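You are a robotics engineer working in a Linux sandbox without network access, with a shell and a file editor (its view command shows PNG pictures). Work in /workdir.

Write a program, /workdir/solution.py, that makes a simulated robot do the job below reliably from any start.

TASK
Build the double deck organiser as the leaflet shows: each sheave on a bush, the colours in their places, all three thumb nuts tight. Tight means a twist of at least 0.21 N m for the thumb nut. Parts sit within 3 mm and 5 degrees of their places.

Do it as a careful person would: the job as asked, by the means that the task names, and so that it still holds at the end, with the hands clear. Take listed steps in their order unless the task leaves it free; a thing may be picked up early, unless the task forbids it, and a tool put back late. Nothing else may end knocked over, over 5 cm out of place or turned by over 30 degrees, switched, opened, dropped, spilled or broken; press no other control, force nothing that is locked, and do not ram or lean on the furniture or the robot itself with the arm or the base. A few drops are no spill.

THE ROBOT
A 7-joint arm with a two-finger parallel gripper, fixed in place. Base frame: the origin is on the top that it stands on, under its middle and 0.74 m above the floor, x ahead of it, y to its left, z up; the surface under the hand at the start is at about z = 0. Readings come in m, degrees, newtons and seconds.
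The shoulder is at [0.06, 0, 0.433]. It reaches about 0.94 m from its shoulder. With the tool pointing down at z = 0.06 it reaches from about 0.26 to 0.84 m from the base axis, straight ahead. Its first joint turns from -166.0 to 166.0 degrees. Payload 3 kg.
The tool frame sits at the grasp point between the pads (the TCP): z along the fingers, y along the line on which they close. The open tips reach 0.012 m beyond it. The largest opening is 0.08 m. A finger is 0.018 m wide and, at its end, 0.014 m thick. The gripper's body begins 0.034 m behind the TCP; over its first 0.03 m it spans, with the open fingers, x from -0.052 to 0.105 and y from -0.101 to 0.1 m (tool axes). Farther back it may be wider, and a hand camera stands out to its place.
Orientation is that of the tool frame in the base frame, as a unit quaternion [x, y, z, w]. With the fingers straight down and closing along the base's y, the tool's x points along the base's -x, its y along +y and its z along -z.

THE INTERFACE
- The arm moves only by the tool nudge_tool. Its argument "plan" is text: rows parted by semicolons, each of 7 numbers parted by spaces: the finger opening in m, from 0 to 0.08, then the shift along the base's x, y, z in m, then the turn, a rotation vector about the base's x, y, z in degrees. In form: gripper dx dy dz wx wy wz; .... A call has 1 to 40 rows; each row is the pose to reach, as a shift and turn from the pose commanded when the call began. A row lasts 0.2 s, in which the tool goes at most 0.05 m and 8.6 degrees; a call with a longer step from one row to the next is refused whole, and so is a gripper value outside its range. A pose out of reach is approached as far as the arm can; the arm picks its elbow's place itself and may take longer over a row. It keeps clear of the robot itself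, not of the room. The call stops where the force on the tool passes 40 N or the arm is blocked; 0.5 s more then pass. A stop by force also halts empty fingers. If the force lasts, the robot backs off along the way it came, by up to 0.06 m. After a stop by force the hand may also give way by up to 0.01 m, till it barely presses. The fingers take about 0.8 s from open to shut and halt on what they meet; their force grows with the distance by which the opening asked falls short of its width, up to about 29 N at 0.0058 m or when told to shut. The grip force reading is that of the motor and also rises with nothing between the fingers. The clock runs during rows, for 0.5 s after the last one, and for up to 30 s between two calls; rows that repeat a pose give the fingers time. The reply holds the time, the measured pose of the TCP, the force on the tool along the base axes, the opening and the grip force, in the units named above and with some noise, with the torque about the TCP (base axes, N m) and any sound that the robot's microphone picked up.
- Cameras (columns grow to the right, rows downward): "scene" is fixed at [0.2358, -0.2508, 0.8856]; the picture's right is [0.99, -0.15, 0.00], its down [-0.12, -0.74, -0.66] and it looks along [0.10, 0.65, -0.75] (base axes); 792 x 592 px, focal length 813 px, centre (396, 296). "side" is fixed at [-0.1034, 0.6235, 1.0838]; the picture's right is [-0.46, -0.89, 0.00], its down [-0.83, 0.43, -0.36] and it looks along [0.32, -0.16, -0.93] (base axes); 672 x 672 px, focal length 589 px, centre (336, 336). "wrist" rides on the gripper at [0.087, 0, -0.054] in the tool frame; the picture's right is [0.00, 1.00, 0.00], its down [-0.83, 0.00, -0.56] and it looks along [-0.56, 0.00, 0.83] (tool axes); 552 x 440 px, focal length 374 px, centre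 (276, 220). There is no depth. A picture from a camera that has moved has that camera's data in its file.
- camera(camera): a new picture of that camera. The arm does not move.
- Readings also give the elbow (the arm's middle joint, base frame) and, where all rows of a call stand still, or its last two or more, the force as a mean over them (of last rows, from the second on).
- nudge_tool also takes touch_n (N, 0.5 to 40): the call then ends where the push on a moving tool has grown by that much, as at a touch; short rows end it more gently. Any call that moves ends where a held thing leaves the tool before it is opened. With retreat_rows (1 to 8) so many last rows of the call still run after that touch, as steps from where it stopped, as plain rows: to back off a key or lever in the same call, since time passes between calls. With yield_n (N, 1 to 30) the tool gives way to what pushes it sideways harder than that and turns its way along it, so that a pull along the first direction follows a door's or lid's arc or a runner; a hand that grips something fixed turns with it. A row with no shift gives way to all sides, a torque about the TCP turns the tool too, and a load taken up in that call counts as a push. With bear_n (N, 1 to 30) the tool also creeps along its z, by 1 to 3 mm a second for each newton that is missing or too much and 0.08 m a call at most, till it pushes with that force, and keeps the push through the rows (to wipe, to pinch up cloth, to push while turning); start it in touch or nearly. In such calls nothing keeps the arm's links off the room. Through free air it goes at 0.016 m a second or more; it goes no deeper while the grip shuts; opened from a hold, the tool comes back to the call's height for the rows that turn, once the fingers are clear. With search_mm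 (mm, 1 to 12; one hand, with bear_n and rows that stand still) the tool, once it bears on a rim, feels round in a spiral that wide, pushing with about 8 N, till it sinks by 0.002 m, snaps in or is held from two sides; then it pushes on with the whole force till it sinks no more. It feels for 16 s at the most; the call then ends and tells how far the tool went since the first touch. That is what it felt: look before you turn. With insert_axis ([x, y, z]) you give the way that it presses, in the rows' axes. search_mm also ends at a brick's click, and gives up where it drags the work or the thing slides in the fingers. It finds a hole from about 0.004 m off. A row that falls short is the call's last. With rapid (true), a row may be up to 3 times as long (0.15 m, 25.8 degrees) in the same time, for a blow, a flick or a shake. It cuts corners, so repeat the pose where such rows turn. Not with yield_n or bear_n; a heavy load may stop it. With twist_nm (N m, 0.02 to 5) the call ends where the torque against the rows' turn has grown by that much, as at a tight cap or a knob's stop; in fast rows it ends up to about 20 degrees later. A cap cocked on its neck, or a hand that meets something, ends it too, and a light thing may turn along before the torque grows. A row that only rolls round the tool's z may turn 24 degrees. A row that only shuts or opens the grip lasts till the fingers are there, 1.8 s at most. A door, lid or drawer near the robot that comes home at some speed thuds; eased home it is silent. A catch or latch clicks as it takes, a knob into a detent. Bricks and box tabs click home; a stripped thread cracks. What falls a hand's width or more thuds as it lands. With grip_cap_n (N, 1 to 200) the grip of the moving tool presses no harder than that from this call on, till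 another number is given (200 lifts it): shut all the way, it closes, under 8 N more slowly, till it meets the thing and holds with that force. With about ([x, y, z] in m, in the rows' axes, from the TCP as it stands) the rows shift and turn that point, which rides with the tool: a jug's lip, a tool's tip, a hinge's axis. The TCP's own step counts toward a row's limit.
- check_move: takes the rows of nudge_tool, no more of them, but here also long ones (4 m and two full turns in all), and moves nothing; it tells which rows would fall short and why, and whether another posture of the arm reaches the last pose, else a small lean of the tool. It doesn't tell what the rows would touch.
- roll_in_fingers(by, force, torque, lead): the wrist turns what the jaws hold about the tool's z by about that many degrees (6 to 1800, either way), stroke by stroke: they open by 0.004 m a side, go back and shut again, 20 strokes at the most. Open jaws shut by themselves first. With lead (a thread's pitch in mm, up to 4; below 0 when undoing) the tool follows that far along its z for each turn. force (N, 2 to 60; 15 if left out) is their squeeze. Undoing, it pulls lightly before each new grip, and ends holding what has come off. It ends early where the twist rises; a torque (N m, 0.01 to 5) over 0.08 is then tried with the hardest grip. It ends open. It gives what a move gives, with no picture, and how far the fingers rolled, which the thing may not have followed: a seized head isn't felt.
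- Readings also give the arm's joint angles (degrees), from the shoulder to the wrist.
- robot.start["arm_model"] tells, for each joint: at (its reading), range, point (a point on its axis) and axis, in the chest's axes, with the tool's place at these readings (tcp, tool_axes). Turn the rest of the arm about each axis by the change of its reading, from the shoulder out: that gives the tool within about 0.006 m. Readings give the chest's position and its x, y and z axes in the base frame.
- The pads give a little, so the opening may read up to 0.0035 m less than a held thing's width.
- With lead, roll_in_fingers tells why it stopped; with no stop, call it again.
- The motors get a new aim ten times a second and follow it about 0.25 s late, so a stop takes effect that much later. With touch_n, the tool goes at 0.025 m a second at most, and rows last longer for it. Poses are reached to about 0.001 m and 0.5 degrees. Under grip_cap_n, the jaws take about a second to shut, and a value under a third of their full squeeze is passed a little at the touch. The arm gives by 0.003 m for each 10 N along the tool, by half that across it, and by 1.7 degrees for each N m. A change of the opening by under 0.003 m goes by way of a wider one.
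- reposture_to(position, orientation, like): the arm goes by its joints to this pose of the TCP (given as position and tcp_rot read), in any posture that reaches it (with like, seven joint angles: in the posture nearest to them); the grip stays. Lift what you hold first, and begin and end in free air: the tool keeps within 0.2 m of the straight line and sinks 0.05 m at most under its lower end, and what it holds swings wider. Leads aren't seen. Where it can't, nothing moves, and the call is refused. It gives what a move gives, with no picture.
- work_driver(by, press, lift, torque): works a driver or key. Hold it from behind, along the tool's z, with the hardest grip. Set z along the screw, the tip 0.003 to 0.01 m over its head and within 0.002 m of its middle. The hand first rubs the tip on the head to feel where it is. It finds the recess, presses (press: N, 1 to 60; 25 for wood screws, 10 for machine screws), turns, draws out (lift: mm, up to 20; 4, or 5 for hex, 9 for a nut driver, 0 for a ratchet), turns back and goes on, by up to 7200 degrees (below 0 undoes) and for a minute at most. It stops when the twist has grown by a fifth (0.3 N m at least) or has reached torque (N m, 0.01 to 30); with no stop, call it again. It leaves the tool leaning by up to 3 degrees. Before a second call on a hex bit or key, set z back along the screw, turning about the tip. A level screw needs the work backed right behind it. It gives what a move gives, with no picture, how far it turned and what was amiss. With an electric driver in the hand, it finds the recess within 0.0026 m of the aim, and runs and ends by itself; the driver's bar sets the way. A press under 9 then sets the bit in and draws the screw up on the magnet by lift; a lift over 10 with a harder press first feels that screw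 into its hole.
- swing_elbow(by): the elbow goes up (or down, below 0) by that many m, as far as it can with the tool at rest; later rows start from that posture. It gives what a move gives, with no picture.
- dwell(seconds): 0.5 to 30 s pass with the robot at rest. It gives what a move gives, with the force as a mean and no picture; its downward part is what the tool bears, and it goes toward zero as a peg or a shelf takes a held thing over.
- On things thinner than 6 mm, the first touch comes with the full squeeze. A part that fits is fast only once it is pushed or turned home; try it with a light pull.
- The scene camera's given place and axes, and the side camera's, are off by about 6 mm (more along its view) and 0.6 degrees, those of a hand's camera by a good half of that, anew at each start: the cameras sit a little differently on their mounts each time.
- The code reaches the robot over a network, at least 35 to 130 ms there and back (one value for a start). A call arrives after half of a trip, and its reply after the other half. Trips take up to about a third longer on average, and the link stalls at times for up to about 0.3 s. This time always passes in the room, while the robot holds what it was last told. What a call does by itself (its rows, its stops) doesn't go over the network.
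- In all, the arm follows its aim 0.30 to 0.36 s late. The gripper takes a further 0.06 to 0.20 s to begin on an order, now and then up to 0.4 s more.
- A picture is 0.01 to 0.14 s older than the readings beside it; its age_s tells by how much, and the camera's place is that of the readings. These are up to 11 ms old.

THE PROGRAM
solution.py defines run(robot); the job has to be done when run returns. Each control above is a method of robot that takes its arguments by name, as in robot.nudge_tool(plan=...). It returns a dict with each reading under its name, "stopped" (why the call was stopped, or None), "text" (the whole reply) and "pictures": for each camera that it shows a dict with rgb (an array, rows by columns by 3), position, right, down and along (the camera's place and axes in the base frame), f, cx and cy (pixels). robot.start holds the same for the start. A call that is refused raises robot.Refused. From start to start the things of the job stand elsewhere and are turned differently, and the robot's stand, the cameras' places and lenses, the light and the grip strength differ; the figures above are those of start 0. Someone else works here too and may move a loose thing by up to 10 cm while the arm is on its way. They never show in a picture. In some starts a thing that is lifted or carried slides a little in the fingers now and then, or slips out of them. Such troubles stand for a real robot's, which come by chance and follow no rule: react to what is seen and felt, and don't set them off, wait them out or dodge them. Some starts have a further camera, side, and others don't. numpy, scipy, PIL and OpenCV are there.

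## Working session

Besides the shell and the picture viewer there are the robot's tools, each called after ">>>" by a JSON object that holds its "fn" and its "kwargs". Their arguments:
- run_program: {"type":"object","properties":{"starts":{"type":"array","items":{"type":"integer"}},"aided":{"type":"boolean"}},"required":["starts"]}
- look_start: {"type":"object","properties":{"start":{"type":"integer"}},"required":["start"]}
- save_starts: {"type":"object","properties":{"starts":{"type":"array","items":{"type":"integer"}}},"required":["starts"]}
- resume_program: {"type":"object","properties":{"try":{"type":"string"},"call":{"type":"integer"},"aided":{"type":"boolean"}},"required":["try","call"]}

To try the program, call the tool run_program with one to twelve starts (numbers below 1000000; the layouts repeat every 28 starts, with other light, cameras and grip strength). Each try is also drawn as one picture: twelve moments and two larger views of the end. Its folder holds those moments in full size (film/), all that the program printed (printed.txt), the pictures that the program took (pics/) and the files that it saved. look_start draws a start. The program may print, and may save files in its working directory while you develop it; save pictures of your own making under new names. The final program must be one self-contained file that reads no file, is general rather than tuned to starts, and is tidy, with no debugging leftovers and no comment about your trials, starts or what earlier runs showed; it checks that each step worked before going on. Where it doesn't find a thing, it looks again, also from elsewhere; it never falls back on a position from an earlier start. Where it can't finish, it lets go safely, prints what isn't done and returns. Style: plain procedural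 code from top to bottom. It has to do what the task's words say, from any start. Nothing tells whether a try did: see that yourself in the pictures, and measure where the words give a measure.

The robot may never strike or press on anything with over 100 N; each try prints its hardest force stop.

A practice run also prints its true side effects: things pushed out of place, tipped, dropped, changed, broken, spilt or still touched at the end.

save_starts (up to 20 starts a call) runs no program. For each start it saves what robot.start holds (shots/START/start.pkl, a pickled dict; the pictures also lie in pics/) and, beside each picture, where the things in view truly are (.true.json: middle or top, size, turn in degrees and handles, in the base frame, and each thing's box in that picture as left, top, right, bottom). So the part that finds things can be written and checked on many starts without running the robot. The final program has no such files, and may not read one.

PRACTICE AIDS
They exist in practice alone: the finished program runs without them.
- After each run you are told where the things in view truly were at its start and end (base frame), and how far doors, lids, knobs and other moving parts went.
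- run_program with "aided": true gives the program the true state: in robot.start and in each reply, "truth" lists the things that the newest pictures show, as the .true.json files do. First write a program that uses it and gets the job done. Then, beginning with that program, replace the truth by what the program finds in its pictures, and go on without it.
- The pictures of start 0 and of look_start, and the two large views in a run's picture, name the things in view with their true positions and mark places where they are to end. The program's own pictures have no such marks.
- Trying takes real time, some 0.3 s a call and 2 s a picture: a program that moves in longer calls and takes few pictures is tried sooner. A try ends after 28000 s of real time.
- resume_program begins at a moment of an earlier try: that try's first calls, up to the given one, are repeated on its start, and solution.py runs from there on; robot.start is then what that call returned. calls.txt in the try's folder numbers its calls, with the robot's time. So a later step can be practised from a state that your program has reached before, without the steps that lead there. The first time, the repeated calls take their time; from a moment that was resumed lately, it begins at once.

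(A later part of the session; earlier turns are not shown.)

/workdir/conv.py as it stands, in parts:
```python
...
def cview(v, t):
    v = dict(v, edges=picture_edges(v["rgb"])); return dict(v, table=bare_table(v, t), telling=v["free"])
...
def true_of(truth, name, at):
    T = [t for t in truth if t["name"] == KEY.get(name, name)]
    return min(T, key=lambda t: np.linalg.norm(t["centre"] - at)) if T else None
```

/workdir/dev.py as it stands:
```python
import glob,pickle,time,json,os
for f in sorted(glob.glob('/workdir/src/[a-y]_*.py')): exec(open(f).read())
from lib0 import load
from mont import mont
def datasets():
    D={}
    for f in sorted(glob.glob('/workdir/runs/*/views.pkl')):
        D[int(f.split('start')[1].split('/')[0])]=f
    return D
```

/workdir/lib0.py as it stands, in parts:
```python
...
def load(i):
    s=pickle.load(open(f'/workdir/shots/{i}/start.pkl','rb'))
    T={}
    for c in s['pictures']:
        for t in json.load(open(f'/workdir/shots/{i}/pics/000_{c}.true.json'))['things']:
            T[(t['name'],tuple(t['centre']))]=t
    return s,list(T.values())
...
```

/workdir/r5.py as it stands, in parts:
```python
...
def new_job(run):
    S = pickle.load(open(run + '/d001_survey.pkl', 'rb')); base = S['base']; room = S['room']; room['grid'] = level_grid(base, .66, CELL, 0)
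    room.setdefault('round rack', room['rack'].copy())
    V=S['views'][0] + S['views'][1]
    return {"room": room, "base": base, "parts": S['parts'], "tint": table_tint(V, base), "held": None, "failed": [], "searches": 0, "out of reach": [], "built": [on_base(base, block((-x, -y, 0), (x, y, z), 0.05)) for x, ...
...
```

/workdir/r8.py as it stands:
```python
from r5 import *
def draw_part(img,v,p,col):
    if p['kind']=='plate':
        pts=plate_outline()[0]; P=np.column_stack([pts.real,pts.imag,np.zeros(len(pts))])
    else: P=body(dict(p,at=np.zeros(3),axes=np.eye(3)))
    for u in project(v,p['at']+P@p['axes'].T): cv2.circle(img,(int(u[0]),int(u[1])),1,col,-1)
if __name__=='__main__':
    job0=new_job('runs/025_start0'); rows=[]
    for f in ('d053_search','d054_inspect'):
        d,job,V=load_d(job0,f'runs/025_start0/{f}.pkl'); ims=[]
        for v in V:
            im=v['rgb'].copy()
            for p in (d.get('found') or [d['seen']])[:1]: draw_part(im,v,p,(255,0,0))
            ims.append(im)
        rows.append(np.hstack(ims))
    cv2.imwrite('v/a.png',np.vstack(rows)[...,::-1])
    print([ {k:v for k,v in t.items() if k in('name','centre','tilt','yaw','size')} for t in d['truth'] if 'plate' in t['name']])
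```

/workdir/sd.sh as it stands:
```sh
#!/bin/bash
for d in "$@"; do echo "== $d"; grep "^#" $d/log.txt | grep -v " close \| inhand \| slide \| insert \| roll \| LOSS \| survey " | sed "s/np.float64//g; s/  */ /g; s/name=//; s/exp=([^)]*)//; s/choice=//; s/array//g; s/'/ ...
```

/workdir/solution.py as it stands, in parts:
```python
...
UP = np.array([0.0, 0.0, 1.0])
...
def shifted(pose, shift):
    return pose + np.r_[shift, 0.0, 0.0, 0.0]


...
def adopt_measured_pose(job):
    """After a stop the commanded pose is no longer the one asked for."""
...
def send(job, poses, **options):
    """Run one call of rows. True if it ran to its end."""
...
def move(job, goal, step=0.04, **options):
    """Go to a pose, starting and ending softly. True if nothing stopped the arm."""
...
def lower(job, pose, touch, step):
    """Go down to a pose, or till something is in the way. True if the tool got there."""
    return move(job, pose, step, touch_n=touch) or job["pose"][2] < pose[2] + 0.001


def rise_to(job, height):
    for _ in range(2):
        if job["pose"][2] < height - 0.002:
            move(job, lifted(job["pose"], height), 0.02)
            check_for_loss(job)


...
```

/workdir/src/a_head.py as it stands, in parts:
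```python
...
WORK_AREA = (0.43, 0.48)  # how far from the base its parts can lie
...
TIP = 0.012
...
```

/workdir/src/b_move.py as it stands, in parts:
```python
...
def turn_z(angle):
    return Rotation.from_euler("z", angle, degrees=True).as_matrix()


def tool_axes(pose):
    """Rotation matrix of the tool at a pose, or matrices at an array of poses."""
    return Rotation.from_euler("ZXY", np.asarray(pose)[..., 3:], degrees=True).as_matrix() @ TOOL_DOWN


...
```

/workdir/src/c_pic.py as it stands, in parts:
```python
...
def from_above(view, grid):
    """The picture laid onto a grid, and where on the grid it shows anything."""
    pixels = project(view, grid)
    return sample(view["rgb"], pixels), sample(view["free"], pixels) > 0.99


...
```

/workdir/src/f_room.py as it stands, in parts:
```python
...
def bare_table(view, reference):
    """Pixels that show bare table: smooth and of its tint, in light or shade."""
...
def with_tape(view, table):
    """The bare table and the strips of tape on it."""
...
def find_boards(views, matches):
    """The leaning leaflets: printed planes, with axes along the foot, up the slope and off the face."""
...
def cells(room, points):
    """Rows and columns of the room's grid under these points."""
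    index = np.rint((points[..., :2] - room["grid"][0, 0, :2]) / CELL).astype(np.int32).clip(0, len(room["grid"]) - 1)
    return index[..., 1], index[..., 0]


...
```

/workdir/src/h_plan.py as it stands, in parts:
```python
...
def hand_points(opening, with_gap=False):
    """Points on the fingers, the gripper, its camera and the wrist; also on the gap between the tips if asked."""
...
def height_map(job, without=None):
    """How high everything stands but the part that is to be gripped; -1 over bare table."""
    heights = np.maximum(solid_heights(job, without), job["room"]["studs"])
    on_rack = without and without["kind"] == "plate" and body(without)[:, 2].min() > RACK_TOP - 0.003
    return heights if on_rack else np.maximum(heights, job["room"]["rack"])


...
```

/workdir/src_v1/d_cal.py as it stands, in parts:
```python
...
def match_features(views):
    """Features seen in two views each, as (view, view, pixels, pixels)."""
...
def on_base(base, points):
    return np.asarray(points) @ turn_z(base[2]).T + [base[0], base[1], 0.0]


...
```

View /workdir/runs/031_start82/film.png

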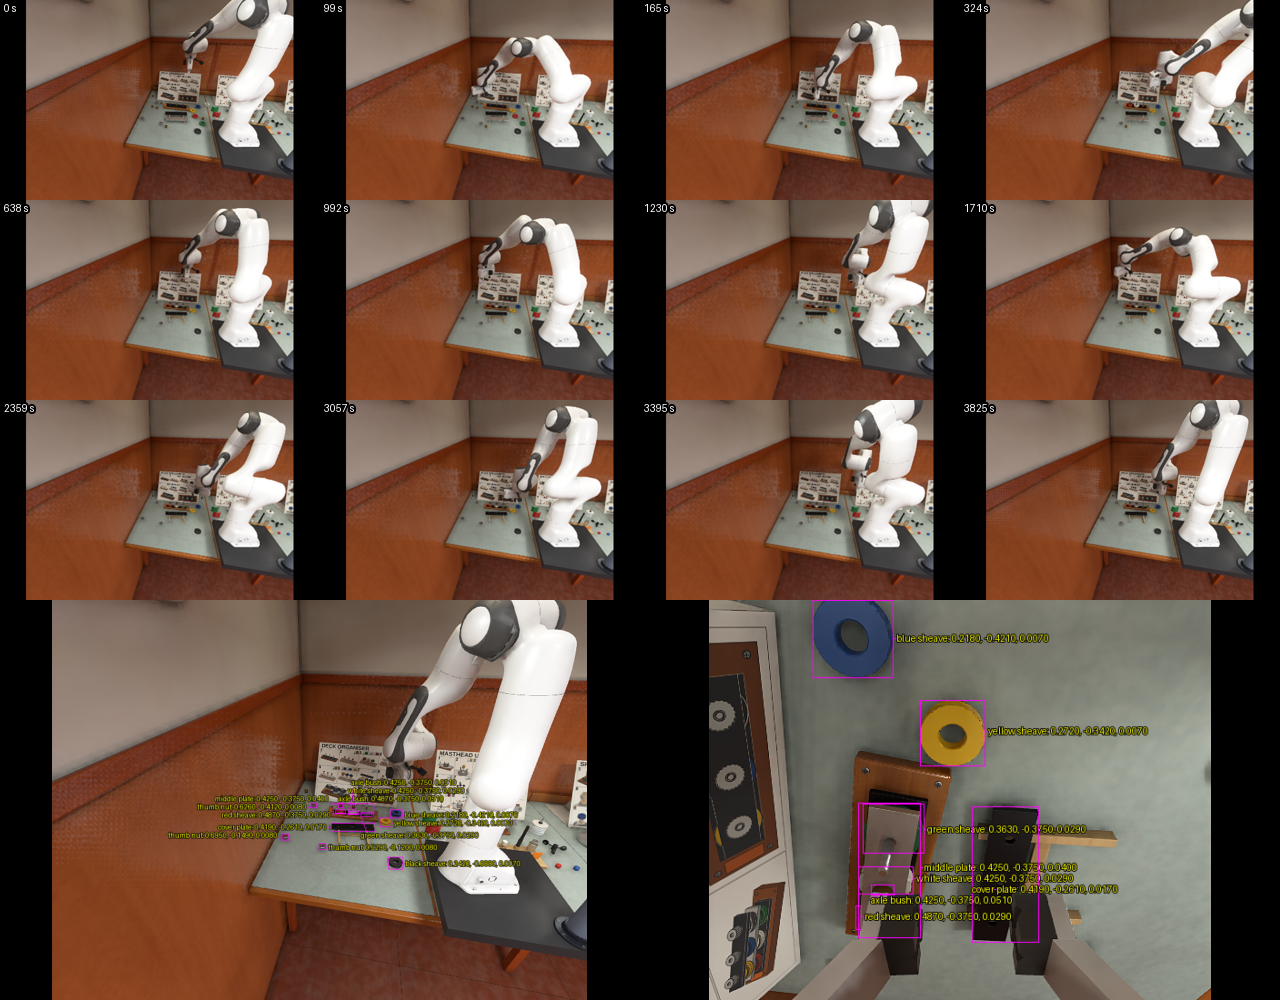

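```bash
cd /workdir && cat > r28.py <<'EOF'
from r8 import *
ims=[]
for run in ('runs/031_start82','runs/031_start58','runs/031_start63','runs/031_start64','runs/031_start69','runs/030_start10'):
    job=new_job(run); S=pickle.load(open(run+'/d001_survey.pkl','rb')); W=S['views'][0]; g=job['room']['grid']
    seen=sum(from_above(v,g)[1].astype(int) for v in W)
    H=height_map(job); im=cv2.applyColorMap(np.uint8(255*(H/.2).clip(0,1)),cv2.COLORMAP_JET); im[H<0]=255
    im[(H<0)&~job['room']['bare']]=190
    im[(H<0)&(seen<2)]=(255,200,255); im[(H<0)&(seen<1)]=(200,100,200)
    loc=abs((g-on_base(job['base'],[0,0,0]))@turn_z(job['base'][2]))[...,:2]
    inside=np.uint8((loc<WORK_AREA).all(axis=2)); im[inside>cv2.erode(inside,np.ones((3,3)))]=0
    ims.append(cv2.resize(im[::-1],(440,440),interpolation=cv2.INTER_AREA))
cv2.imwrite('v/a.png',np.vstack([np.hstack(ims[:3]),np.hstack(ims[3:])]))
EOF
python3 r28.py
```

```text
(no output)
```

View /workdir/v/a.png

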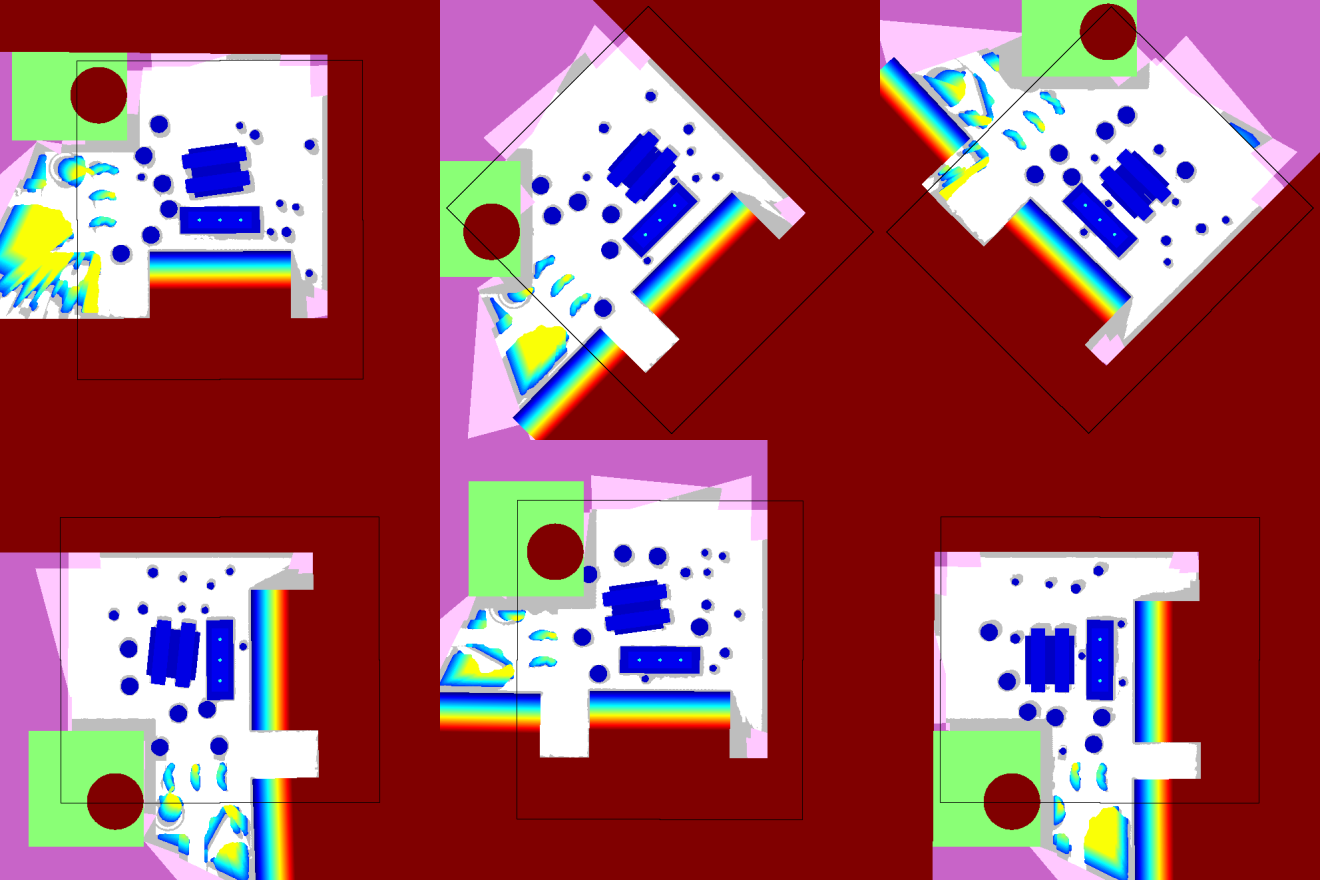

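```bash
cd /workdir && python3 - <<'EOF'
import json,glob
seen=set()
for f in sorted(glob.glob('shots/*/pics/*.true.json')):
    d=json.load(open(f))
    T=d if isinstance(d,list) else d.get('things',d)
    for t in T:
        if not any(k in t['name'] for k in('sheave','bush','nut','plate')):
            if '/26/' in f or t['name'] not in seen: print(f,t)
            seen.add(t['name'])
EOF
cat > r29.py <<'EOF'
from r8 import *
for run in ('runs/031_start82','runs/031_start54','runs/030_start26'):
    job=new_job(run); S=pickle.load(open(run+'/d001_survey.pkl','rb'))
    W=[cview(v,job['tint']) for v in S['views'][0]]; C=[cview(v,job['tint']) for v in S['views'][1]]
    for v in W: v["table"], v["telling"] = with_tape(v, bare_table(v, job['tint'])), v["free"].astype(np.uint8)
    M=match_features(W+C)
    for b in find_boards(W,M): print(run,b['foot'],b['axes'][:,0],b['axes'][:,2],[b['foot']+e*b['axes'][:,0] for e in b['ends']])
    g=job['room']['grid']; r,c=cells(job['room'],np.array([.69,-.53,0])); print('wall',g[r,np.argmax((job['room']['fixed'][r]>8)&(g[r,:,0]>.6))])
EOF
python3 r29.py
```

```text
runs/031_start82 [ 0.418 -0.469  0.   ] [-1.    -0.003  0.   ] [-0.002  0.867  0.498] [array([ 0.637, -0.468,  0.   ]), array([ 0.213, -0.47 ,  0.   ])]
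wall [ 0.749 -0.531  0.   ]
runs/031_start54 [ 0.405 -0.47  -0.   ] [-1.    -0.005  0.   ] [-0.005  0.866  0.5  ] [array([ 0.638, -0.468, -0.   ]), array([ 0.214, -0.471, -0.   ])]
runs/031_start54 [-0.005 -0.476  0.   ] [-1.    -0.008  0.   ] [-0.007  0.859  0.512] [array([ 0.068, -0.476,  0.   ]), array([-0.33 , -0.479,  0.   ])]
wall [ 0.749 -0.531  0.   ]
runs/030_start26 [ 0.405 -0.469  0.   ] [-1.     0.002  0.   ] [0.002 0.867 0.499] [array([ 0.638, -0.469,  0.   ]), array([ 0.214, -0.469,  0.   ])]
runs/030_start26 [-0.01  -0.474  0.   ] [-1.   -0.02  0.  ] [-0.017  0.845  0.535] [array([ 0.067, -0.472,  0.   ]), array([-0.311, -0.48 ,  0.   ])]
wall [ 0.751 -0.53   0.   ]
```

```bash
cd /workdir && cat > r30.py <<'EOF'
from conv import *
from scipy.optimize import minimize
B=np.array([.694,-.536,0]); N=np.array([0,.866,.5]); F=np.array([0,-.469,0])
def clear(P):
    a=(P-F)@N; b=P[...,0]-.635
    leaf=np.where((a>0)&(b>0),np.hypot(a,b),np.maximum(a,b))
    return np.stack([leaf.min(-1),(.75-P[...,0]).min(-1),P[...,2].min(-1)],-1)
def pose_for(x,spot,side,op,inner=False):
    p=np.zeros(x.shape[:-1]+(6,)); p[...,3:]=x; A=tool_axes(p)
    c=np.stack([-np.tanh(A[...,2,0]*200)*.009,-np.sign(A[...,2,1])*.008+side*(op/2+.008),np.full(x.shape[:-1],TIP)],-1)
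    p[...,:3]=spot-np.einsum('...jk,...k->...j',A,c); return p,A
G=np.stack(np.meshgrid(np.arange(-180,180,6.),np.arange(-60,61,4.),np.arange(-44,70,4.)),-1).reshape(-1,3)
for label,spot in (('near rim',B+[0,.007,.015]),('centre',B+[0,0,.015]),('far rim',B+[0,-.007,.015]),('wall rim',B+[.007,0,.015]),('leaf rim',B+[-.007,0,.015])):
  for op,side in ((0,1),(0,-1),(.04,1),(.04,-1),(.08,1),(.08,-1)):
    pts=np.float32(hand_points(op)); best=[]
    sub=pts[::7]
    m=np.concatenate([ (lambda p,A: clear(np.float32(sub@A.transpose(0,2,1)+p[:,None,:3])).min(-1))(*pose_for(g,spot,side,op)) for g in np.array_split(G,30)])
    def f(x):
        p,A=pose_for(x,spot,side,op); return -clear(pts@A.T+p[:3]).min()*1000
    for n in np.argsort(-m)[:6]:
        r=minimize(f,G[n],method='Nelder-Mead',options=dict(initial_simplex=G[n]+np.r_[np.zeros((1,3)),3*np.eye(3)],xatol=.1,fatol=.02)); best.append((r.fun,r.x))
    v,x=min(best,key=lambda b:b[0]); p,A=pose_for(x,spot,side,op)
    if v<8: print(label,op,side,round(-v,1),x.round(0),1e3*clear(pts@A.T+p[:3]))
EOF
time python3 r30.py
```

```text
near rim 0 1 2.6 [-21. -33. -17.] [2.636 2.634 2.863]
near rim 0 -1 5.6 [-13.   2.   1.] [ 5.55   5.559 14.997]
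near rim 0.04 1 4.2 [-22. -40. -16.] [4.237 4.245 4.534]
near rim 0.04 -1 7.2 [-7.  9.  1.] [ 7.24   7.239 14.997]
near rim 0.08 1 7.3 [  1. -53.   1.] [7.325 7.331 7.339]
near rim 0.08 -1 12.3 [5. 0. 0.] [12.318 12.32  14.994]
centre 0 1 1.0 [-23. -34. -17.] [1.019 1.036 1.128]
centre 0 -1 3.9 [-16.   1.   0.] [ 3.857  3.886 14.991]
centre 0.04 1 2.5 [-25. -42. -17.] [2.494 2.518 2.499]
centre 0.04 -1 5.9 [-9.  6.  1.] [ 5.899  5.897 14.997]
centre 0.08 1 5.2 [-24. -51. -19.] [5.185 5.211 5.167]
centre 0.08 -1 9.9 [3. 0. 0.] [ 9.968  9.937 14.994]
far rim 0 1 -1.4 [-24. -36. -15.] [-1.355 -1.368 -1.193]
far rim 0 -1 2.0 [-18.   0.   0.] [ 1.978  1.983 14.995]
far rim 0.04 1 -0.3 [-28. -43. -19.] [-0.33  -0.321 -0.335]
far rim 0.04 -1 4.4 [-10.   4.   1.] [ 4.353  4.352 14.998]
far rim 0.08 1 2.7 [ -0. -57.   1.] [2.723 2.757 2.707]
far rim 0.08 -1 7.3 [1. 0. 0.] [ 7.305  7.393 14.99 ]
wall rim 0 1 -0.4 [-21.   0.   1.] [-0.415 -0.406 14.867]
wall rim 0 -1 0.3 [-19.  10.   1.] [ 0.32   0.307 14.999]
wall rim 0.04 1 0.1 [-26. -42. -21.] [0.09  0.081 0.107]
wall rim 0.04 -1 -1.6 [ -1. -17.   1.] [-1.547 -1.565 -1.58 ]
wall rim 0.08 1 4.0 [-29. -51. -24.] [4.017 4.001 4.054]
wall rim 0.08 -1 3.5 [ -1.   0. -15.] [ 3.537  3.536 15.   ]
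leaf rim 0 1 3.2 [-21. -34. -12.] [3.237 3.283 3.327]
leaf rim 0 -1 3.2 [-19. -29. -13.] [3.177 3.176 3.471]
leaf rim 0.04 1 2.4 [-21. -43. -13.] [2.432 2.433 2.422]
leaf rim 0.04 -1 8.1 [-6.  0.  1.] [ 8.082  8.129 15.   ]
leaf rim 0.08 1 6.2 [ -1. -54.   1.] [6.2   6.25  6.192]
leaf rim 0.08 -1 13.5 [0. 0. 0.] [13.49  13.629 14.989]
real	1m41.959s
user	1m13.876s
sys	0m10.785s
```

```bash
cd /workdir && cat > r31.py <<'EOF'
from conv import *
import re
for log in sorted(glob.glob('runs/0[23]*/log.txt')):
    run=log[:-8]; L=open(log).read().split('\n')
    for i,l in enumerate(L):
        m=re.match(r"#(\d+) drag name=(.*?) choice=\{.*'pose': array\((\[.*?\])\), 'opening': np.float64\((.*?)\), 'way': array\((\[.*?\])",l)
        if not m or 'plate' in m[2]: continue
        n=int(m[1]); pose=np.array(eval(m[3])); way=np.array(eval(m[5]))
        fs=sorted(glob.glob(run+'/d*_inspect.pkl')); b=[f for f in fs if int(f.split('/d')[-1][:3])<n]; a=[f for f in fs if int(f.split('/d')[-1][:3])>n]
        if not a or not b: continue
        d0,d1=(pickle.load(open(f,'rb')) for f in (b[-1],a[0]))
        t0=true_of(d0['truth'],m[2],pose[:3]); t1=t0 and true_of(d1['truth'],m[2],np.array(t0['centre'])+way/2)
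        if t0 and t1: print(run[5:],n,m[2],pose[3:],m[4],'way',way[:2],'moved',(np.array(t1['centre'])-t0['centre'])[:2],t0.get('tilt'),t1.get('tilt'))
EOF
python3 r31.py
```

```text
023_start4 41 green sheave [180.   6. -18.] 0.08 way [0.044 0.018] moved [0. 0.] 0 0
023_start4 43 green sheave [ -5. -28.  18.] 0.08 way [0.018 0.044] moved [0.018 0.044] 0 0
023_start4 126 nut [95. -6. -6.] 0.08 way [-0.048 -0.   ] moved [0. 0.] 0 0
027_start10 17 bush [ 0.  0. -6.] 0.0 way [-0.    -0.048] moved [ 0.001 -0.047] 90 90
028_start0 78 bush [150.  -6.  18.] 0.0 way [0.014 0.033] moved [0.002 0.001] 90 90
028_start0 171 nut [-30.   0.   0.] 0.0 way [-0.     0.048] moved [0. 0.] 0 0
028_start0 173 nut [-15.   0.  -6.] 0.08 way [ 0.044 -0.018] moved [0. 0.] 0 0
028_start10 189 nut [180.  28. -25.] 0.0 way [-0.008 -0.008] moved [0. 0.] 0 0
030_start10 25 bush [-15.  -6.   6.] 0.08 way [-0.018 -0.044] moved [-0.011 -0.009] 90 0
030_start23 19 bush [105. -20.  25.] 0.0 way [ 0.008 -0.008] moved [-0.001  0.001] 180 180
030_start23 21 bush [140. -12.  18.] 0.0 way [0.012 0.   ] moved [ 0.007 -0.001] 180 180
030_start26 75 bush [  0.   6. -44.] 0.08 way [-0.044  0.018] moved [-0.005  0.001] 90 90
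030_start26 80 bush [ -5.   0. -38.] 0.0 way [-0.044  0.018] moved [-0.007  0.009] 90 90
030_start26 87 bush [ -5.   0. -32.] 0.0 way [-0.044  0.018] moved [-0.004  0.003] 90 90
030_start26 98 bush [ 10.   0. -32.] 0.0 way [-0.044  0.018] moved [-0.008  0.007] 90 90
030_start26 109 bush [-15.   0. -32.] 0.0 way [-0.044  0.018] moved [-0.014  0.009] 90 90
030_start9 171 nut [35.  0.  0.] 0.0 way [0.034 0.034] moved [0. 0.] 0 0
030_start9 179 nut [-15.   0.   0.] 0.0 way [0.018 0.044] moved [0. 0.] 0 0
030_start9 187 nut [-30.   0.   0.] 0.0 way [-0.018 -0.044] moved [0. 0.] 0 0
031_start54 71 bush [-20. -50. -18.] 0.08 way [-0.     0.048] moved [ 0.    -0.001] 0 0
031_start54 73 bush [  0. -54.   0.] 0.08 way [-0.     0.048] moved [ 0.    -0.004] 0 0
031_start54 77 bush [  0. -54.   0.] 0.08 way [-0.     0.048] moved [ 0.    -0.006] 0 0
031_start54 155 bush [-125.    6.    6.] 0.0 way [-0.     0.048] moved [0. 0.] 0 0
031_start54 239 bush [-50.   0.   0.] 0.0 way [-0.048 -0.   ] moved [0. 0.] 0 0
031_start54 275 bush [-25.   0.  -6.] 0.08 way [-0.018 -0.044] moved [0. 0.] 0 0
031_start54 297 bush [30.  0.  0.] 0.0 way [-0.048 -0.   ] moved [0. 0.] 0 0
031_start60 128 nut [ 95. -54.   0.] 0.08 way [-0.048 -0.   ] moved [0. 0.] 0 0
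031_start67 96 nut [15. 28. -6.] 0.08 way [ 0.    -0.048] moved [ 0.    -0.048] 0 0
031_start67 98 nut [ 5. 12. -6.] 0.0 way [ 0.    -0.048] moved [ 0.    -0.047] 0 0
031_start82 60 bush [-20. -50. -18.] 0.08 way [-0.     0.048] moved [ 0.    -0.001] 0 0
031_start82 107 bush [135.   0.   0.] 0.0 way [-0.048 -0.   ] moved [0. 0.] 0 0
031_start82 119 bush [  0. -54.   0.] 0.08 way [-0.     0.048] moved [ 0.    -0.001] 0 0
031_start82 148 bush [-15. -50. -12.] 0.08 way [-0.     0.048] moved [0.001 0.   ] 0 0
031_start82 153 bush [  0. -54.   0.] 0.08 way [-0.     0.048] moved [ 0.    -0.005] 0 0
031_start82 225 bush [35.  0.  0.] 0.0 way [-0.018 -0.044] moved [0. 0.] 0 0
031_start82 242 bush [-140.    0.    0.] 0.0 way [-0.018 -0.044] moved [0. 0.] 0 0
031_start82 302 bush [-140.    0.    0.] 0.0 way [-0.048 -0.   ] moved [0. 0.] 0 0
```

```bash
cd /workdir && cat > src/z_dragprobe.py <<'EOF'


def trace(*a, **k): pass
def run(robot):
    np.set_printoptions(suppress=True, precision=1)
    job = {"robot": robot, "reading": robot.start, "opening": 0.08, "mount": np.zeros(6), "held": None}
    adopt_measured_pose(job)
    at = np.array([0.61, -0.187, 0.008])
    move(job, np.r_[job["pose"][:2], 0.35, job["pose"][3:]])
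    move(job, np.r_[0.58, -0.187, 0.2, 0, 0, 0])
    def look():
        move(job, np.r_[at[:2], 0.1, 0, 0, 0])
        T = [t for t in robot.camera(camera="wrist")["truth"] if t["name"] == "axle bush"]
        t = min(T, key=lambda t: np.linalg.norm(t["centre"] - at))
        return np.array(t["centre"]), t.get("tilt")
    at, _ = look()
    # (roll, tilt, point across the finger from its inner face, x on finger, spot offset along the drag, force)
    cases = [(0, 0, .007, 0, 0, 3), (0, 0, .007, 0, 0, 1.5), (0, 0, .007, 0, 0, 6), (0, 0, .014, 0, 0, 3), (0, 0, .007, 0, .004, 3), (0, 0, .007, .007, 0, 3),
             (6, 0, 0, 0, 0, 3), (6, 0, 0, 0, -.006, 3), (6, 0, 0, 0, .004, 3), (6, 0, 0, 0, 0, 1.5), (-6, 0, .014, 0, 0, 3), (-6, 0, .014, 0, -.006, 3), (-20, 0, .014, 0, 0, 3), (-20, 0, .014, 0, -.006, 3),
             (-54, 0, .014, 0, 0, 3), (-54, 0, .014, 0, -.006, 3), (-12, 12, .014, .009, 0, 3), (-28, -18, .014, .009, 0, 3)]
    for roll_, tilt, across, x, ahead, force in cases:
        d = 1.0 if at[1] < -0.187 else -1.0   # drag direction along y; the trailing finger does it
        pose = np.array([0, 0, 0, 0, -d * roll_, tilt], float); A = tool_axes(pose)
        local = np.array([x * (-np.sign(A[2, 0]) if tilt else 1), -d * (0.04 + across), TIP])
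        spot = np.r_[at[0], at[1] + d * ahead, 0.015]
        pose[:3] = spot - A @ local
        low = [(pose[:3] + A @ np.array([0, s * y, TIP]))[2] for s in (-d, d) for y in (0.04, 0.054)]
        move(job, shifted(pose, 0.05 * UP)); lower(job, shifted(pose, 0.015 * UP), 4.0, 0.02)
        touched = not move(job, shifted(pose, -0.004 * UP), 0.002, touch_n=3.0)
        start = job["pose"].copy()
        send(job, np.array([shifted(start, s * d * np.array([0, 0.03, 0])) for s in np.linspace(0, 1, 30)]), bear_n=float(force), insert_axis=[0.0, 0.0, -1.0], touch_n=15.0)
        r = job["reading"]; adopt_measured_pose(job); end = job["pose"].copy()
        rise_to(job, 0.1)
        new, tl = look()
        print((roll_, tilt, across, x, ahead, force), "edges", 1e3 * np.array(low), "touch", touched, 1e3 * (start - pose)[:3], "tool", 1e3 * (end - start)[1:3] * [d, 1], "F", r["force"], "moved", 1e3 * (new - at)[:2] * [1, d], tl)
        at = new
        if tl not in (0, 180): break
EOF
cat src/[a-y]_*.py src/z_dragprobe.py > solution.py
```

```text
(no output)
```

>>> {"fn": "run_program", "kwargs": {"starts": [13], "aided": true}}

```text
start 13: the program ran to its end; ended at 324 s after 130 calls; force stops 0; side effects: none; picture: runs/032_start13/film.png
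truly, at the start (base frame, m): axle bush middle [0.535, -0.35, 0.008], turned 24.0 degrees; red sheave middle [0.495, -0.226, 0.007], turned 89.0 degrees; axle bush middle [0.564, -0.013, 0.008], turned 150.0 degrees; white sheave middle [0.191, -0.366, 0.007], turned -148.0 degrees; axle bush middle [0.517, -0.062, 0.008], turned 107.0 degrees; green sheave middle [0.368, -0.013, 0.007], turned -57.0 degrees; middle plate middle [0.299, -0.131, 0.017], turned -173.0 degrees; axle bush middle [0.511, -0.003, 0.008], turned -124.0 degrees; yellow sheave middle [0.142, -0.257, 0.007], turned -166.0 degrees; axle bush middle [0.61, -0.187, 0.008], turned 115.0 degrees; blue sheave middle [0.161, -0.068, 0.007], turned 177.0 degrees; axle bush middle [0.332, -0.382, 0.008], turned -169.0 degrees; black sheave middle [0.265, -0.006, 0.007], turned 72.0 degrees; cover plate middle [0.308, -0.204, 0.017], turned -173.0 degrees; thumb nut middle [0.57, -0.303, 0.008], turned 104.0 degrees; thumb nut middle [0.515, -0.16, 0.008], turned 82.0 degrees
truly, at the end (base frame, m): axle bush middle [0.535, -0.35, 0.008], turned 24.0 degrees; red sheave middle [0.495, -0.226, 0.007], turned 89.0 degrees; axle bush middle [0.564, -0.013, 0.008], turned 150.0 degrees; white sheave middle [0.191, -0.366, 0.007], turned -148.0 degrees; axle bush middle [0.517, -0.062, 0.008], turned 107.0 degrees; green sheave middle [0.368, -0.013, 0.007], turned -57.0 degrees; middle plate middle [0.299, -0.131, 0.017], turned -173.0 degrees; axle bush middle [0.511, -0.003, 0.008], turned -124.0 degrees; yellow sheave middle [0.142, -0.257, 0.007], turned -166.0 degrees; axle bush middle [0.61, -0.185, 0.008], turned 116.0 degrees; blue sheave middle [0.161, -0.068, 0.007], turned 177.0 degrees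; axle bush middle [0.332, -0.382, 0.008], turned -169.0 degrees; black sheave middle [0.265, -0.006, 0.007], turned 72.0 degrees; cover plate middle [0.308, -0.204, 0.017], turned -173.0 degrees; thumb nut middle [0.57, -0.303, 0.008], turned 104.0 degrees; thumb nut middle [0.515, -0.16, 0.008], turned 82.0 degrees
(0, 0, 0.007, 0, 0, 3) edges [15. 15. 15. 15.] touch True [-0.3  0.1  0. ] tool [29.6  0.1] F [0.2, 1.4, 3.0] moved [ 1. 29.] 0
(0, 0, 0.007, 0, 0, 1.5) edges [15. 15. 15. 15.] touch True [-0.4  0.2  0.3] tool [30.1 -0.4] F [0.7, 0.5, -0.6] moved [-1. 28.] 0
(0, 0, 0.007, 0, 0, 6) edges [15. 15. 15. 15.] touch True [-0.4  0.9  0.1] tool [27.5 -0.5] F [0.2, -1.7, 6.1] moved [ 2. 29.] 0
(0, 0, 0.014, 0, 0, 3) edges [15. 15. 15. 15.] touch True [-0.1  0.1 -0.4] tool [29.3 -0.1] F [0.2, 1.0, 3.0] moved [ 0. 29.] 0
(0, 0, 0.007, 0, 0.004, 3) edges [15. 15. 15. 15.] touch True [ 0.1  0.  -0.3] tool [29.7  0. ] F [-0.4, -0.9, 2.6] moved [ 0. 30.] 0
(0, 0, 0.007, 0.007, 0, 3) edges [15. 15. 15. 15.] touch True [0.7 0.1 0.1] tool [29.5 -0.3] F [-0.2, 0.8, 3.8] moved [-1. 29.] 0
(6, 0, 0, 0, 0, 3) edges [15.  16.5  6.6  5.2] touch True [ 0.6 -0.3  0.2] tool [29.6  0.2] F [-0.2, 1.0, 1.9] moved [ 2. 24.] 0
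(6, 0, 0, 0, -0.006, 3) edges [15.  16.5  6.6  5.2] touch True [ 0.2 -0.3  0.1] tool [29.8 -0.3] F [-0.9, -1.0, 3.6] moved [ 1. 20.] 0
(6, 0, 0, 0, 0.004, 3) edges [15.  16.5  6.6  5.2] touch True [0.  0.5 0.6] tool [29.5  0.1] F [0.7, -0.8, 1.8] moved [-1. 29.] 0
(6, 0, 0, 0, 0, 1.5) edges [15.  16.5  6.6  5.2] touch True [0.3 0.  0.2] tool [30.5  0.2] F [-0.1, 0.0, 1.0] moved [ 0. 22.] 0
(-6, 0, 0.014, 0, 0, 3) edges [16.5 15.  24.8 26.3] touch True [0.5 0.  0. ] tool [29.7  0.1] F [-0.1, 1.0, 3.0] moved [ 0. 30.] 0
(-6, 0, 0.014, 0, -0.006, 3) edges [16.5 15.  24.8 26.3] touch True [0.3 0.7 0.3] tool [28.7 -0.3] F [-0.3, -0.7, 3.5] moved [-1. 30.] 0
(-20, 0, 0.014, 0, 0, 3) edges [19.8 15.  47.1 51.9] touch True [ 0.6 -0.1 -0. ] tool [29.9 -0.2] F [0.3, 1.2, 3.1] moved [-1. 30.] 0
(-20, 0, 0.014, 0, -0.006, 3) edges [19.8 15.  47.1 51.9] touch True [ 0.4 -0.  -0. ] tool [28.9 -0.3] F [0.3, -1.4, 2.6] moved [-1. 30.] 0
(-54, 0, 0.014, 0, 0, 3) edges [ 26.3  15.   91.  102.4] touch True [0.1 0.7 0.4] tool [29.7  0. ] F [1.1, 1.4, 3.9] moved [ 1. 30.] 0
(-54, 0, 0.014, 0, -0.006, 3) edges [ 26.3  15.   91.  102.4] touch True [ 0.3 -0.5  0.3] tool [28.5 -0.2] F [0.7, -0.5, 4.0] moved [-1. 29.] 0
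(-12, 12, 0.014, 0.009, 0, 3) edges [19.7 16.8 36.4 39.3] touch True [ 0.   0.8 -1.1] tool [30.  0.] F [-0.4, 1.4, 3.3] moved [ 0. 30.] 0
(-28, -18, 0.014, 0.009, 0, 3) edges [24.  17.5 61.6 68.2] touch True [-0.3 -0.3 -1.4] tool [29.9 -0.3] F [-0.7, -1.4, 2.5] moved [ 0. 30.] 0
```

```bash
cd /workdir && sed -n '/^#77 /,/^#81 /p' runs/031_start54/log.txt | cut -c1-215 | awk '{c[$2]++; if ($2!="check" || c[$2]<7) print}' | head -40; grep -c " check " runs/031_start58/log.txt; W=150 ./sd.sh runs/031_start58 | grep -v " feel \| twist " | head -40
```

```text
#77 drag name=bush choice={'cost': np.float64(9.9), 'pose': array([  0.688,  -0.558,   0.066,   0.   , -54.   ,   0.   ]), 'opening': np.float64(0.08), 'way': array([-0.   ,  0.048,  0.   ])}
  450 nudge 5 {'touch_n': 4.0} t833/942 [0.6875, -0.5572, 0.0854] F[0.0, -0.2, 0.5] o0.0802 j3 -50 j7 0 el 0.37  
  451 nudge 18 {'touch_n': 3.0} t836/944 [0.6886, -0.5573, 0.0663] F[0.3, 0.0, 1.3] o0.0794 j3 -50 j7 1 el 0.35 stopped in row 16: TOUCH 
  452 nudge 40 {'bear_n': 3.0, 'insert_axis': [0.0, 0.0, -1.0], 'touch_n': 15.0} t843/948 [0.6882, -0.5253, 0.0563] F[0.3, 0.7, 0.4] o0.0799 j3 -50 j7 4 el 0.37 stopped in row 29: TOUCH 
  453 nudge 8  t845/949 [0.6877, -0.5258, 0.1509] F[0.0, -0.2, -0.2] o0.0799 j3 -50 j7 -1 el 0.44  
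  454 swing 1 {'by': 0.25} t847/950 [0.6874, -0.5258, 0.1512] F[0.8, -0.1, -0.3] o0.0799 j3 -17 j7 21 el 0.49  OUT
  456 nudge 16  t851/953 [0.4245, -0.3754, 0.1517] F[-0.9, 0.8, -0.3] o0.0799 j3 -36 j7 77 el 0.66  
  457 nudge 13  t854/954 [0.425, -0.3749, 0.1515] F[-0.4, -0.4, 0.1] o0.0799 j3 9 j7 -8 el 0.68  
  458 nudge 12  t857/956 [0.6278, -0.4716, 0.1833] F[-0.4, -0.1, -0.5] o0.0799 j3 8 j7 -5 el 0.56  
  461 nudge 6  t859/958 [0.5634, -0.5084, 0.2653] F[-0.7, -0.2, 0.3] o0.0799 j3 15 j7 -39 el 0.62  
  464 nudge 12  t863/962 [0.6284, -0.396, 0.2648] F[0.7, -0.1, 0.6] o0.0799 j3 5 j7 28 el 0.64  
#78 inspect name=bush n=3 exp=(0.6931,-0.5086,0.0075 t0 s0.78 err[-1 38 -1] T0) seen=-
  466 nudge 1  t866/968 [0.6283, -0.396, 0.2645] F[-0.2, 0.3, 0.5] o0.0799 j3 5 j7 28 el 0.64  
  468 nudge 2  t868/969 [0.6279, -0.3944, 0.2663] F[-0.2, -0.3, 0.8] o0.0799 j3 5 j7 28 el 0.64  
  471 nudge 13  t871/973 [0.5616, -0.5082, 0.2667] F[-0.6, -0.1, 0.6] o0.0799 j3 15 j7 -38 el 0.62  
  474 nudge 10  t874/977 [0.4254, -0.3751, 0.2302] F[0.2, 0.2, -0.8] o0.0799 j3 16 j7 -39 el 0.72  
  475 nudge 16  t878/978 [0.4253, -0.3744, 0.2306] F[0.1, 1.0, -1.0] o0.0799 j3 18 j7 -89 el 0.72  
  476 nudge 15  t882/980 [0.4251, -0.3749, 0.2309] F[-0.6, 0.1, -0.2] o0.0799 j3 17 j7 -103 el 0.70  
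  477 nudge 14  t886/982 [0.6722, -0.4962, 0.2301] F[-0.4, 0.0, -0.5] o0.0799 j3 39 j7 -160 el 0.55  
#79 search name=bush place=[ 0.693 -0.509  0.008] (0.6936,-0.5468,0.0075 t0 s0.49 err[ 0  0 -1] T0)
  479 check  row 6, 7 (row 6: joint 7 at its end (1 is at the shoulder); short by 0.0 m and 122.0 degrees; another posture of the arm reaches the last pose)
  480 check  row 7, 8 (row 7: joint 5, 6 at its end (1 is at the shoulder); short by 0.002 m and 52.0 degrees; another posture of the arm reaches the last pose)
  481 check  row 7, 8 (row 7: joint 7 at its end (1 is at the shoulder); short by 0.0 m and 123.0 degrees; another posture of the arm reaches the last pose)
  482 check  row 7, 8, 9 (row 7: joint 7 at its end (1 is at the shoulder); short by 0.0 m and 92.0 degrees; another posture of the arm reaches the last pose)
  483 check  row 8, 9, 10, 11 (row 8: joint 5, 6 at its end (1 is at the shoulder); short by 0.002 m and 33.0 degrees; another posture of the arm reaches the last pose)
  484 check  row 8, 9, 10 (row 8: joint 7 at its end (1 is at the shoulder); short by 0.0 m and 93.0 degrees; another posture of the arm reaches the last pose)
#80 inspect name=bush n=0 exp=(0.6936,-0.5468,0.0075 t0 s0.49 err[ 0  0 -1] T0) seen=-
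#81 search name=bush place=[ 0.693 -0.509  0.008] (0.6937,-0.5466,0.0075 t0 s0.61 err[ 0  0 -1] T0)
626
== runs/031_start58
#3 grip bush cost=3.9 o=0.032 square=True pose=[ 0.6042 0.154 0.015 130. -0. 0. ]
#10 grip bush cost=2.0 o=0.032 square=True pose=[ 0.5271 -0.0874 0.015 -45. -0. 0. ]
#16 grip bush cost=1.3 o=0.032 square=True pose=[ 0.6728 0.1603 0.015 30. -0. 0. ]
#22 grip red sheave cost=1.3 o=0.062 square=True pose=[ 0.4184 0.0508 0.015 40. -0. 0. ]
#28 grip white sheave cost=1.3 o=0.062 square=True pose=[ 0.4155 -0.0551 0.015 45. -0. 0. ]
#34 grip green sheave cost=2.8 o=0.062 square=True pose=[ 0.2426 0.0475 0.015 140. -0. 0. ]
#35 inspect green sheave n=1  seen=(0.2419,0.0464,0.0125 t0 s0.80 err[ 0 -2 6] T0)
#36 grip green sheave cost=3.3 o=0.062 square=True pose=[ 0.2419 0.0464 0.0205 140.8471 -0. 0. ]
#42 grip middle cost=9.1 o=0.046 square=False pose=[ 0.4837 0.2167 0.0271 48.5 -0. -12. ]
#43 setdown {(0.295), ([ 0.468, 0.356, 0.016, 70. , 0. , -12. ])} lean=-12
#44 inspect middle n=0  seen=-
#45 search middle place=[0.327 0.217 0.008] 
#46 search middle place=[0.327 0.217 0.008] (0.4689,0.3573,0.0030 t0 s0.98 err[ 0 -1 0] T0)
#47 inspect middle n=0  seen=-
#48 inspect middle n=3  seen=(0.4689,0.3575,0.0030 t0 s1.00 err[0 0 0] T0)
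#49 grip middle cost=1.3 o=0.052 square=True pose=[ 0.4689 0.3575 0.0138 70.0135 0. 0. ]
#55 grip bush cost=1.3 o=0.032 square=True pose=[ 0.734 0.1634 0.015 70. -0. 0. ]
#56 inspect bush n=3  seen=-
#57 search bush place=[0.734 0.163 0.008] (0.8172,0.1814,0.0075 t0 s0.77 err[ 0 0 -1] T0)
#58 inspect bush n=3  seen=(0.8171,0.1810,0.0075 t0 s0.95 err[ 0 0 -1] T0)
#59 grip bush cost=5.7 o=0.032 square=False pose=[ 0.8159 0.1796 0.0172 48.5128 0. -18. ]
#60 setdown {(-0.367), ([ 0.421, 0.048, 0.019, 40. , 0. , -18. ])} lean=-18
#61 inspect bush n=3  seen=(0.4231,0.0493,0.0075 t0 s0.93 err[ 0 -1 -1] T0)
#62 grip bush cost=1.3 o=0.032 square=True pose=[ 0.4231 0.0493 0.015 -76.3035 -0. 0. ]
#68 grip bush cost=1.3 o=0.032 square=True pose=[ 0.6562 0.2393 0.015 45. -0. 0. ]
#74 grip bush cost=1.3 o=0.032 square=True pose=[ 0.3449 0.1632 0.015 45. -0. 0. ]
#80 grip yellow sheave cost=1.3 o=0.062 square=True pose=[ 0.3187 0.0887 0.015 45. -0. 0. ]
#86 grip blue sheave cost=3.9 o=0.062 square=True pose=[ 0.3964 -0.2338 0.015 -60. -0. 0. ]
#92 grip black sheave cost=3.0 o=0.062 square=True pose=[ 0.2072 0.1381 0.015 180. -0. 0. ]
#93 inspect black sheave n=3  seen=(0.2075,0.1373,0.0070 t0 s0.87 err[ 0 -1 0] T0)
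#94 grip black sheave cost=3.7 o=0.062 square=True pose=[ 0.2075 0.1373 0.015 195.6095 -0. 0. ]
#100 grip cover cost=5.7 o=0.08 square=True pose=[ 0.5427 0.1982 0.0255 48.7 0. 0. ]
#105 catch n=1 stopped=stopped in row 3: it sank and bears again, or is held from two sides; the commanded pose is now the measured one under=0.0576
#108 grip nut cost=1.3 o=0.04 square=True pose=[ 0.6505 0.3067 0.016 45. -0. 0. ]
#118 grip nut cost=1.3 o=0.04 square=True pose=[ 0.3964 0.31 0.016 45. -0. 0. ]
#131 grip nut cost=1.3 o=0.04 square=True pose=[ 0.5371 0.4058 0.016 45. -0. 0. ]
```

```bash
cd /workdir && sed -n '/^#34 /,/^#35 /p;/^#43 /,/^#44 /p' runs/031_start58/log.txt | cut -c1-160 | awk '{c[$2]++; if ($2!="check" || c[$2]%22==1) print}' | head -44; cat runs/03[01]_*/log.txt | grep " check " | sed 's/.*(row [0-9]*: //; s/ (1 is.*short by/ |/; s/; another.*//; s/; no clear.*/ NOCLEAR/' | awk -F'|' '{split($2,a," "); k=$1 (a[4]>20?" bigturn":""); c[k]++} END{for(k in c) print c[k],k}' | sort -rn | head -12
```

```text
#34 grip name=green sheave cost=2.8 width=0.05 opening=0.062 square=True pose=[  0.2426   0.0475   0.015  140.      -0.       0.    ]
  182 nudge 8 {'touch_n': 6.0} t297/463 [0.2814, 0.0579, 0.0728] F[-0.1, 0.8, -0.2] o0.0623 j3 -23 j7 -100 el 0.66  OUT
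  183 nudge 4  t299/463 [0.3119, 0.0653, 0.1008] F[0.0, 0.4, 0.8] o0.0623 j3 -23 j7 -99 el 0.70  
  184 nudge 2  t300/464 [0.3268, 0.0677, 0.1214] F[0.1, -0.4, -0.2] o0.0623 j3 -18 j7 -97 el 0.72  
  186 nudge 18  t304/466 [0.2607, 0.0779, 0.0869] F[0.6, 0.4, 0.3] o0.0623 j3 -27 j7 -20 el 0.69  
  189 nudge 14  t309/470 [0.3138, 0.08, 0.1754] F[-1.0, -0.2, 0.0] o0.0623 j3 -27 j7 -43 el 0.76  
  190 nudge 14  t310/471 [0.3218, 0.0798, 0.1871] F[-0.1, -0.1, 0.0] o0.0623 j3 -29 j7 -58 el 0.76  OUT
#35 inspect name=green sheave n=1 exp=(0.2426,0.0475,0.0070 t0 s0.89 err[ 1 -1  0] T0) seen=(0.2419,0.0464,0.0125 t0 s0.80 err[ 0 -2  6] T0)
#43 setdown choice={'cost': np.float64(0.295), 'pose': array([  0.468,   0.356,   0.016,  70.   ,   0.   , -12.   ])} lean=-12
  258 nudge 4 {'touch_n': 6.0} t375/529 [0.4686, 0.3567, 0.0315] F[0.0, 0.0, -1.8] o0.0397 j3 -18 j7 100 el 0.53  
  259 nudge 9 {'touch_n': 3.0} t378/531 [0.4684, 0.3569, 0.0139] F[0.2, -0.5, 0.9] o0.0397 j3 -16 j7 102 el 0.52  
  260 nudge 1  t379/531 [0.4684, 0.3569, 0.0139] F[-0.2, -1.2, 0.0] o0.0489 j3 -16 j7 102 el 0.52  
  261 nudge 7  t382/532 [0.4667, 0.3581, 0.0998] F[0.0, 0.1, -0.2] o0.0489 j3 -23 j7 105 el 0.58  
  262 check  row 1 (row 1: joint 6, 7 at its end (1 is at the shoulder); short by 0.023 m and 8.0 degrees; another posture of the arm reaches the last pose)
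  284 check  row 4, 5, 6, 7, 8, 9 (row 4: joint 5, 6 at its end (1 is at the shoulder); short by 0.039 m and 1.0 degrees; another posture of the arm reaches the
  306 check  row 6, 7 (row 6: joint 5, 6 at its end (1 is at the shoulder); short by 0.089 m and 1.0 degrees; another posture of the arm reaches the last pose)
  328 check  row 1, 2 (row 1: joint 6, 7 at its end (1 is at the shoulder); short by 0.006 m and 24.0 degrees; another posture of the arm reaches the last pose)
#44 inspect name=middle plate n=0 exp=(0.4688,0.3580,0.0033 t0 s0.77 err[0 0 0] T0) seen=-
316 joint 5, 6 at its end 
231 joint 7 at its end  bigturn
174 joint 6, 7 at its end 
117 joint 2, 7 at its end  bigturn
68 joint 6, 7 at its end  bigturn
61 joint 5, 6 at its end  bigturn
29 joint 1, 6 at its end 
25 joint 7 at its end 
24 joint 5, 6, 7 at its end 
22 joint 1, 7 at its end 
21 joint 6 at its end 
14 joint 2, 7 at its end 
```

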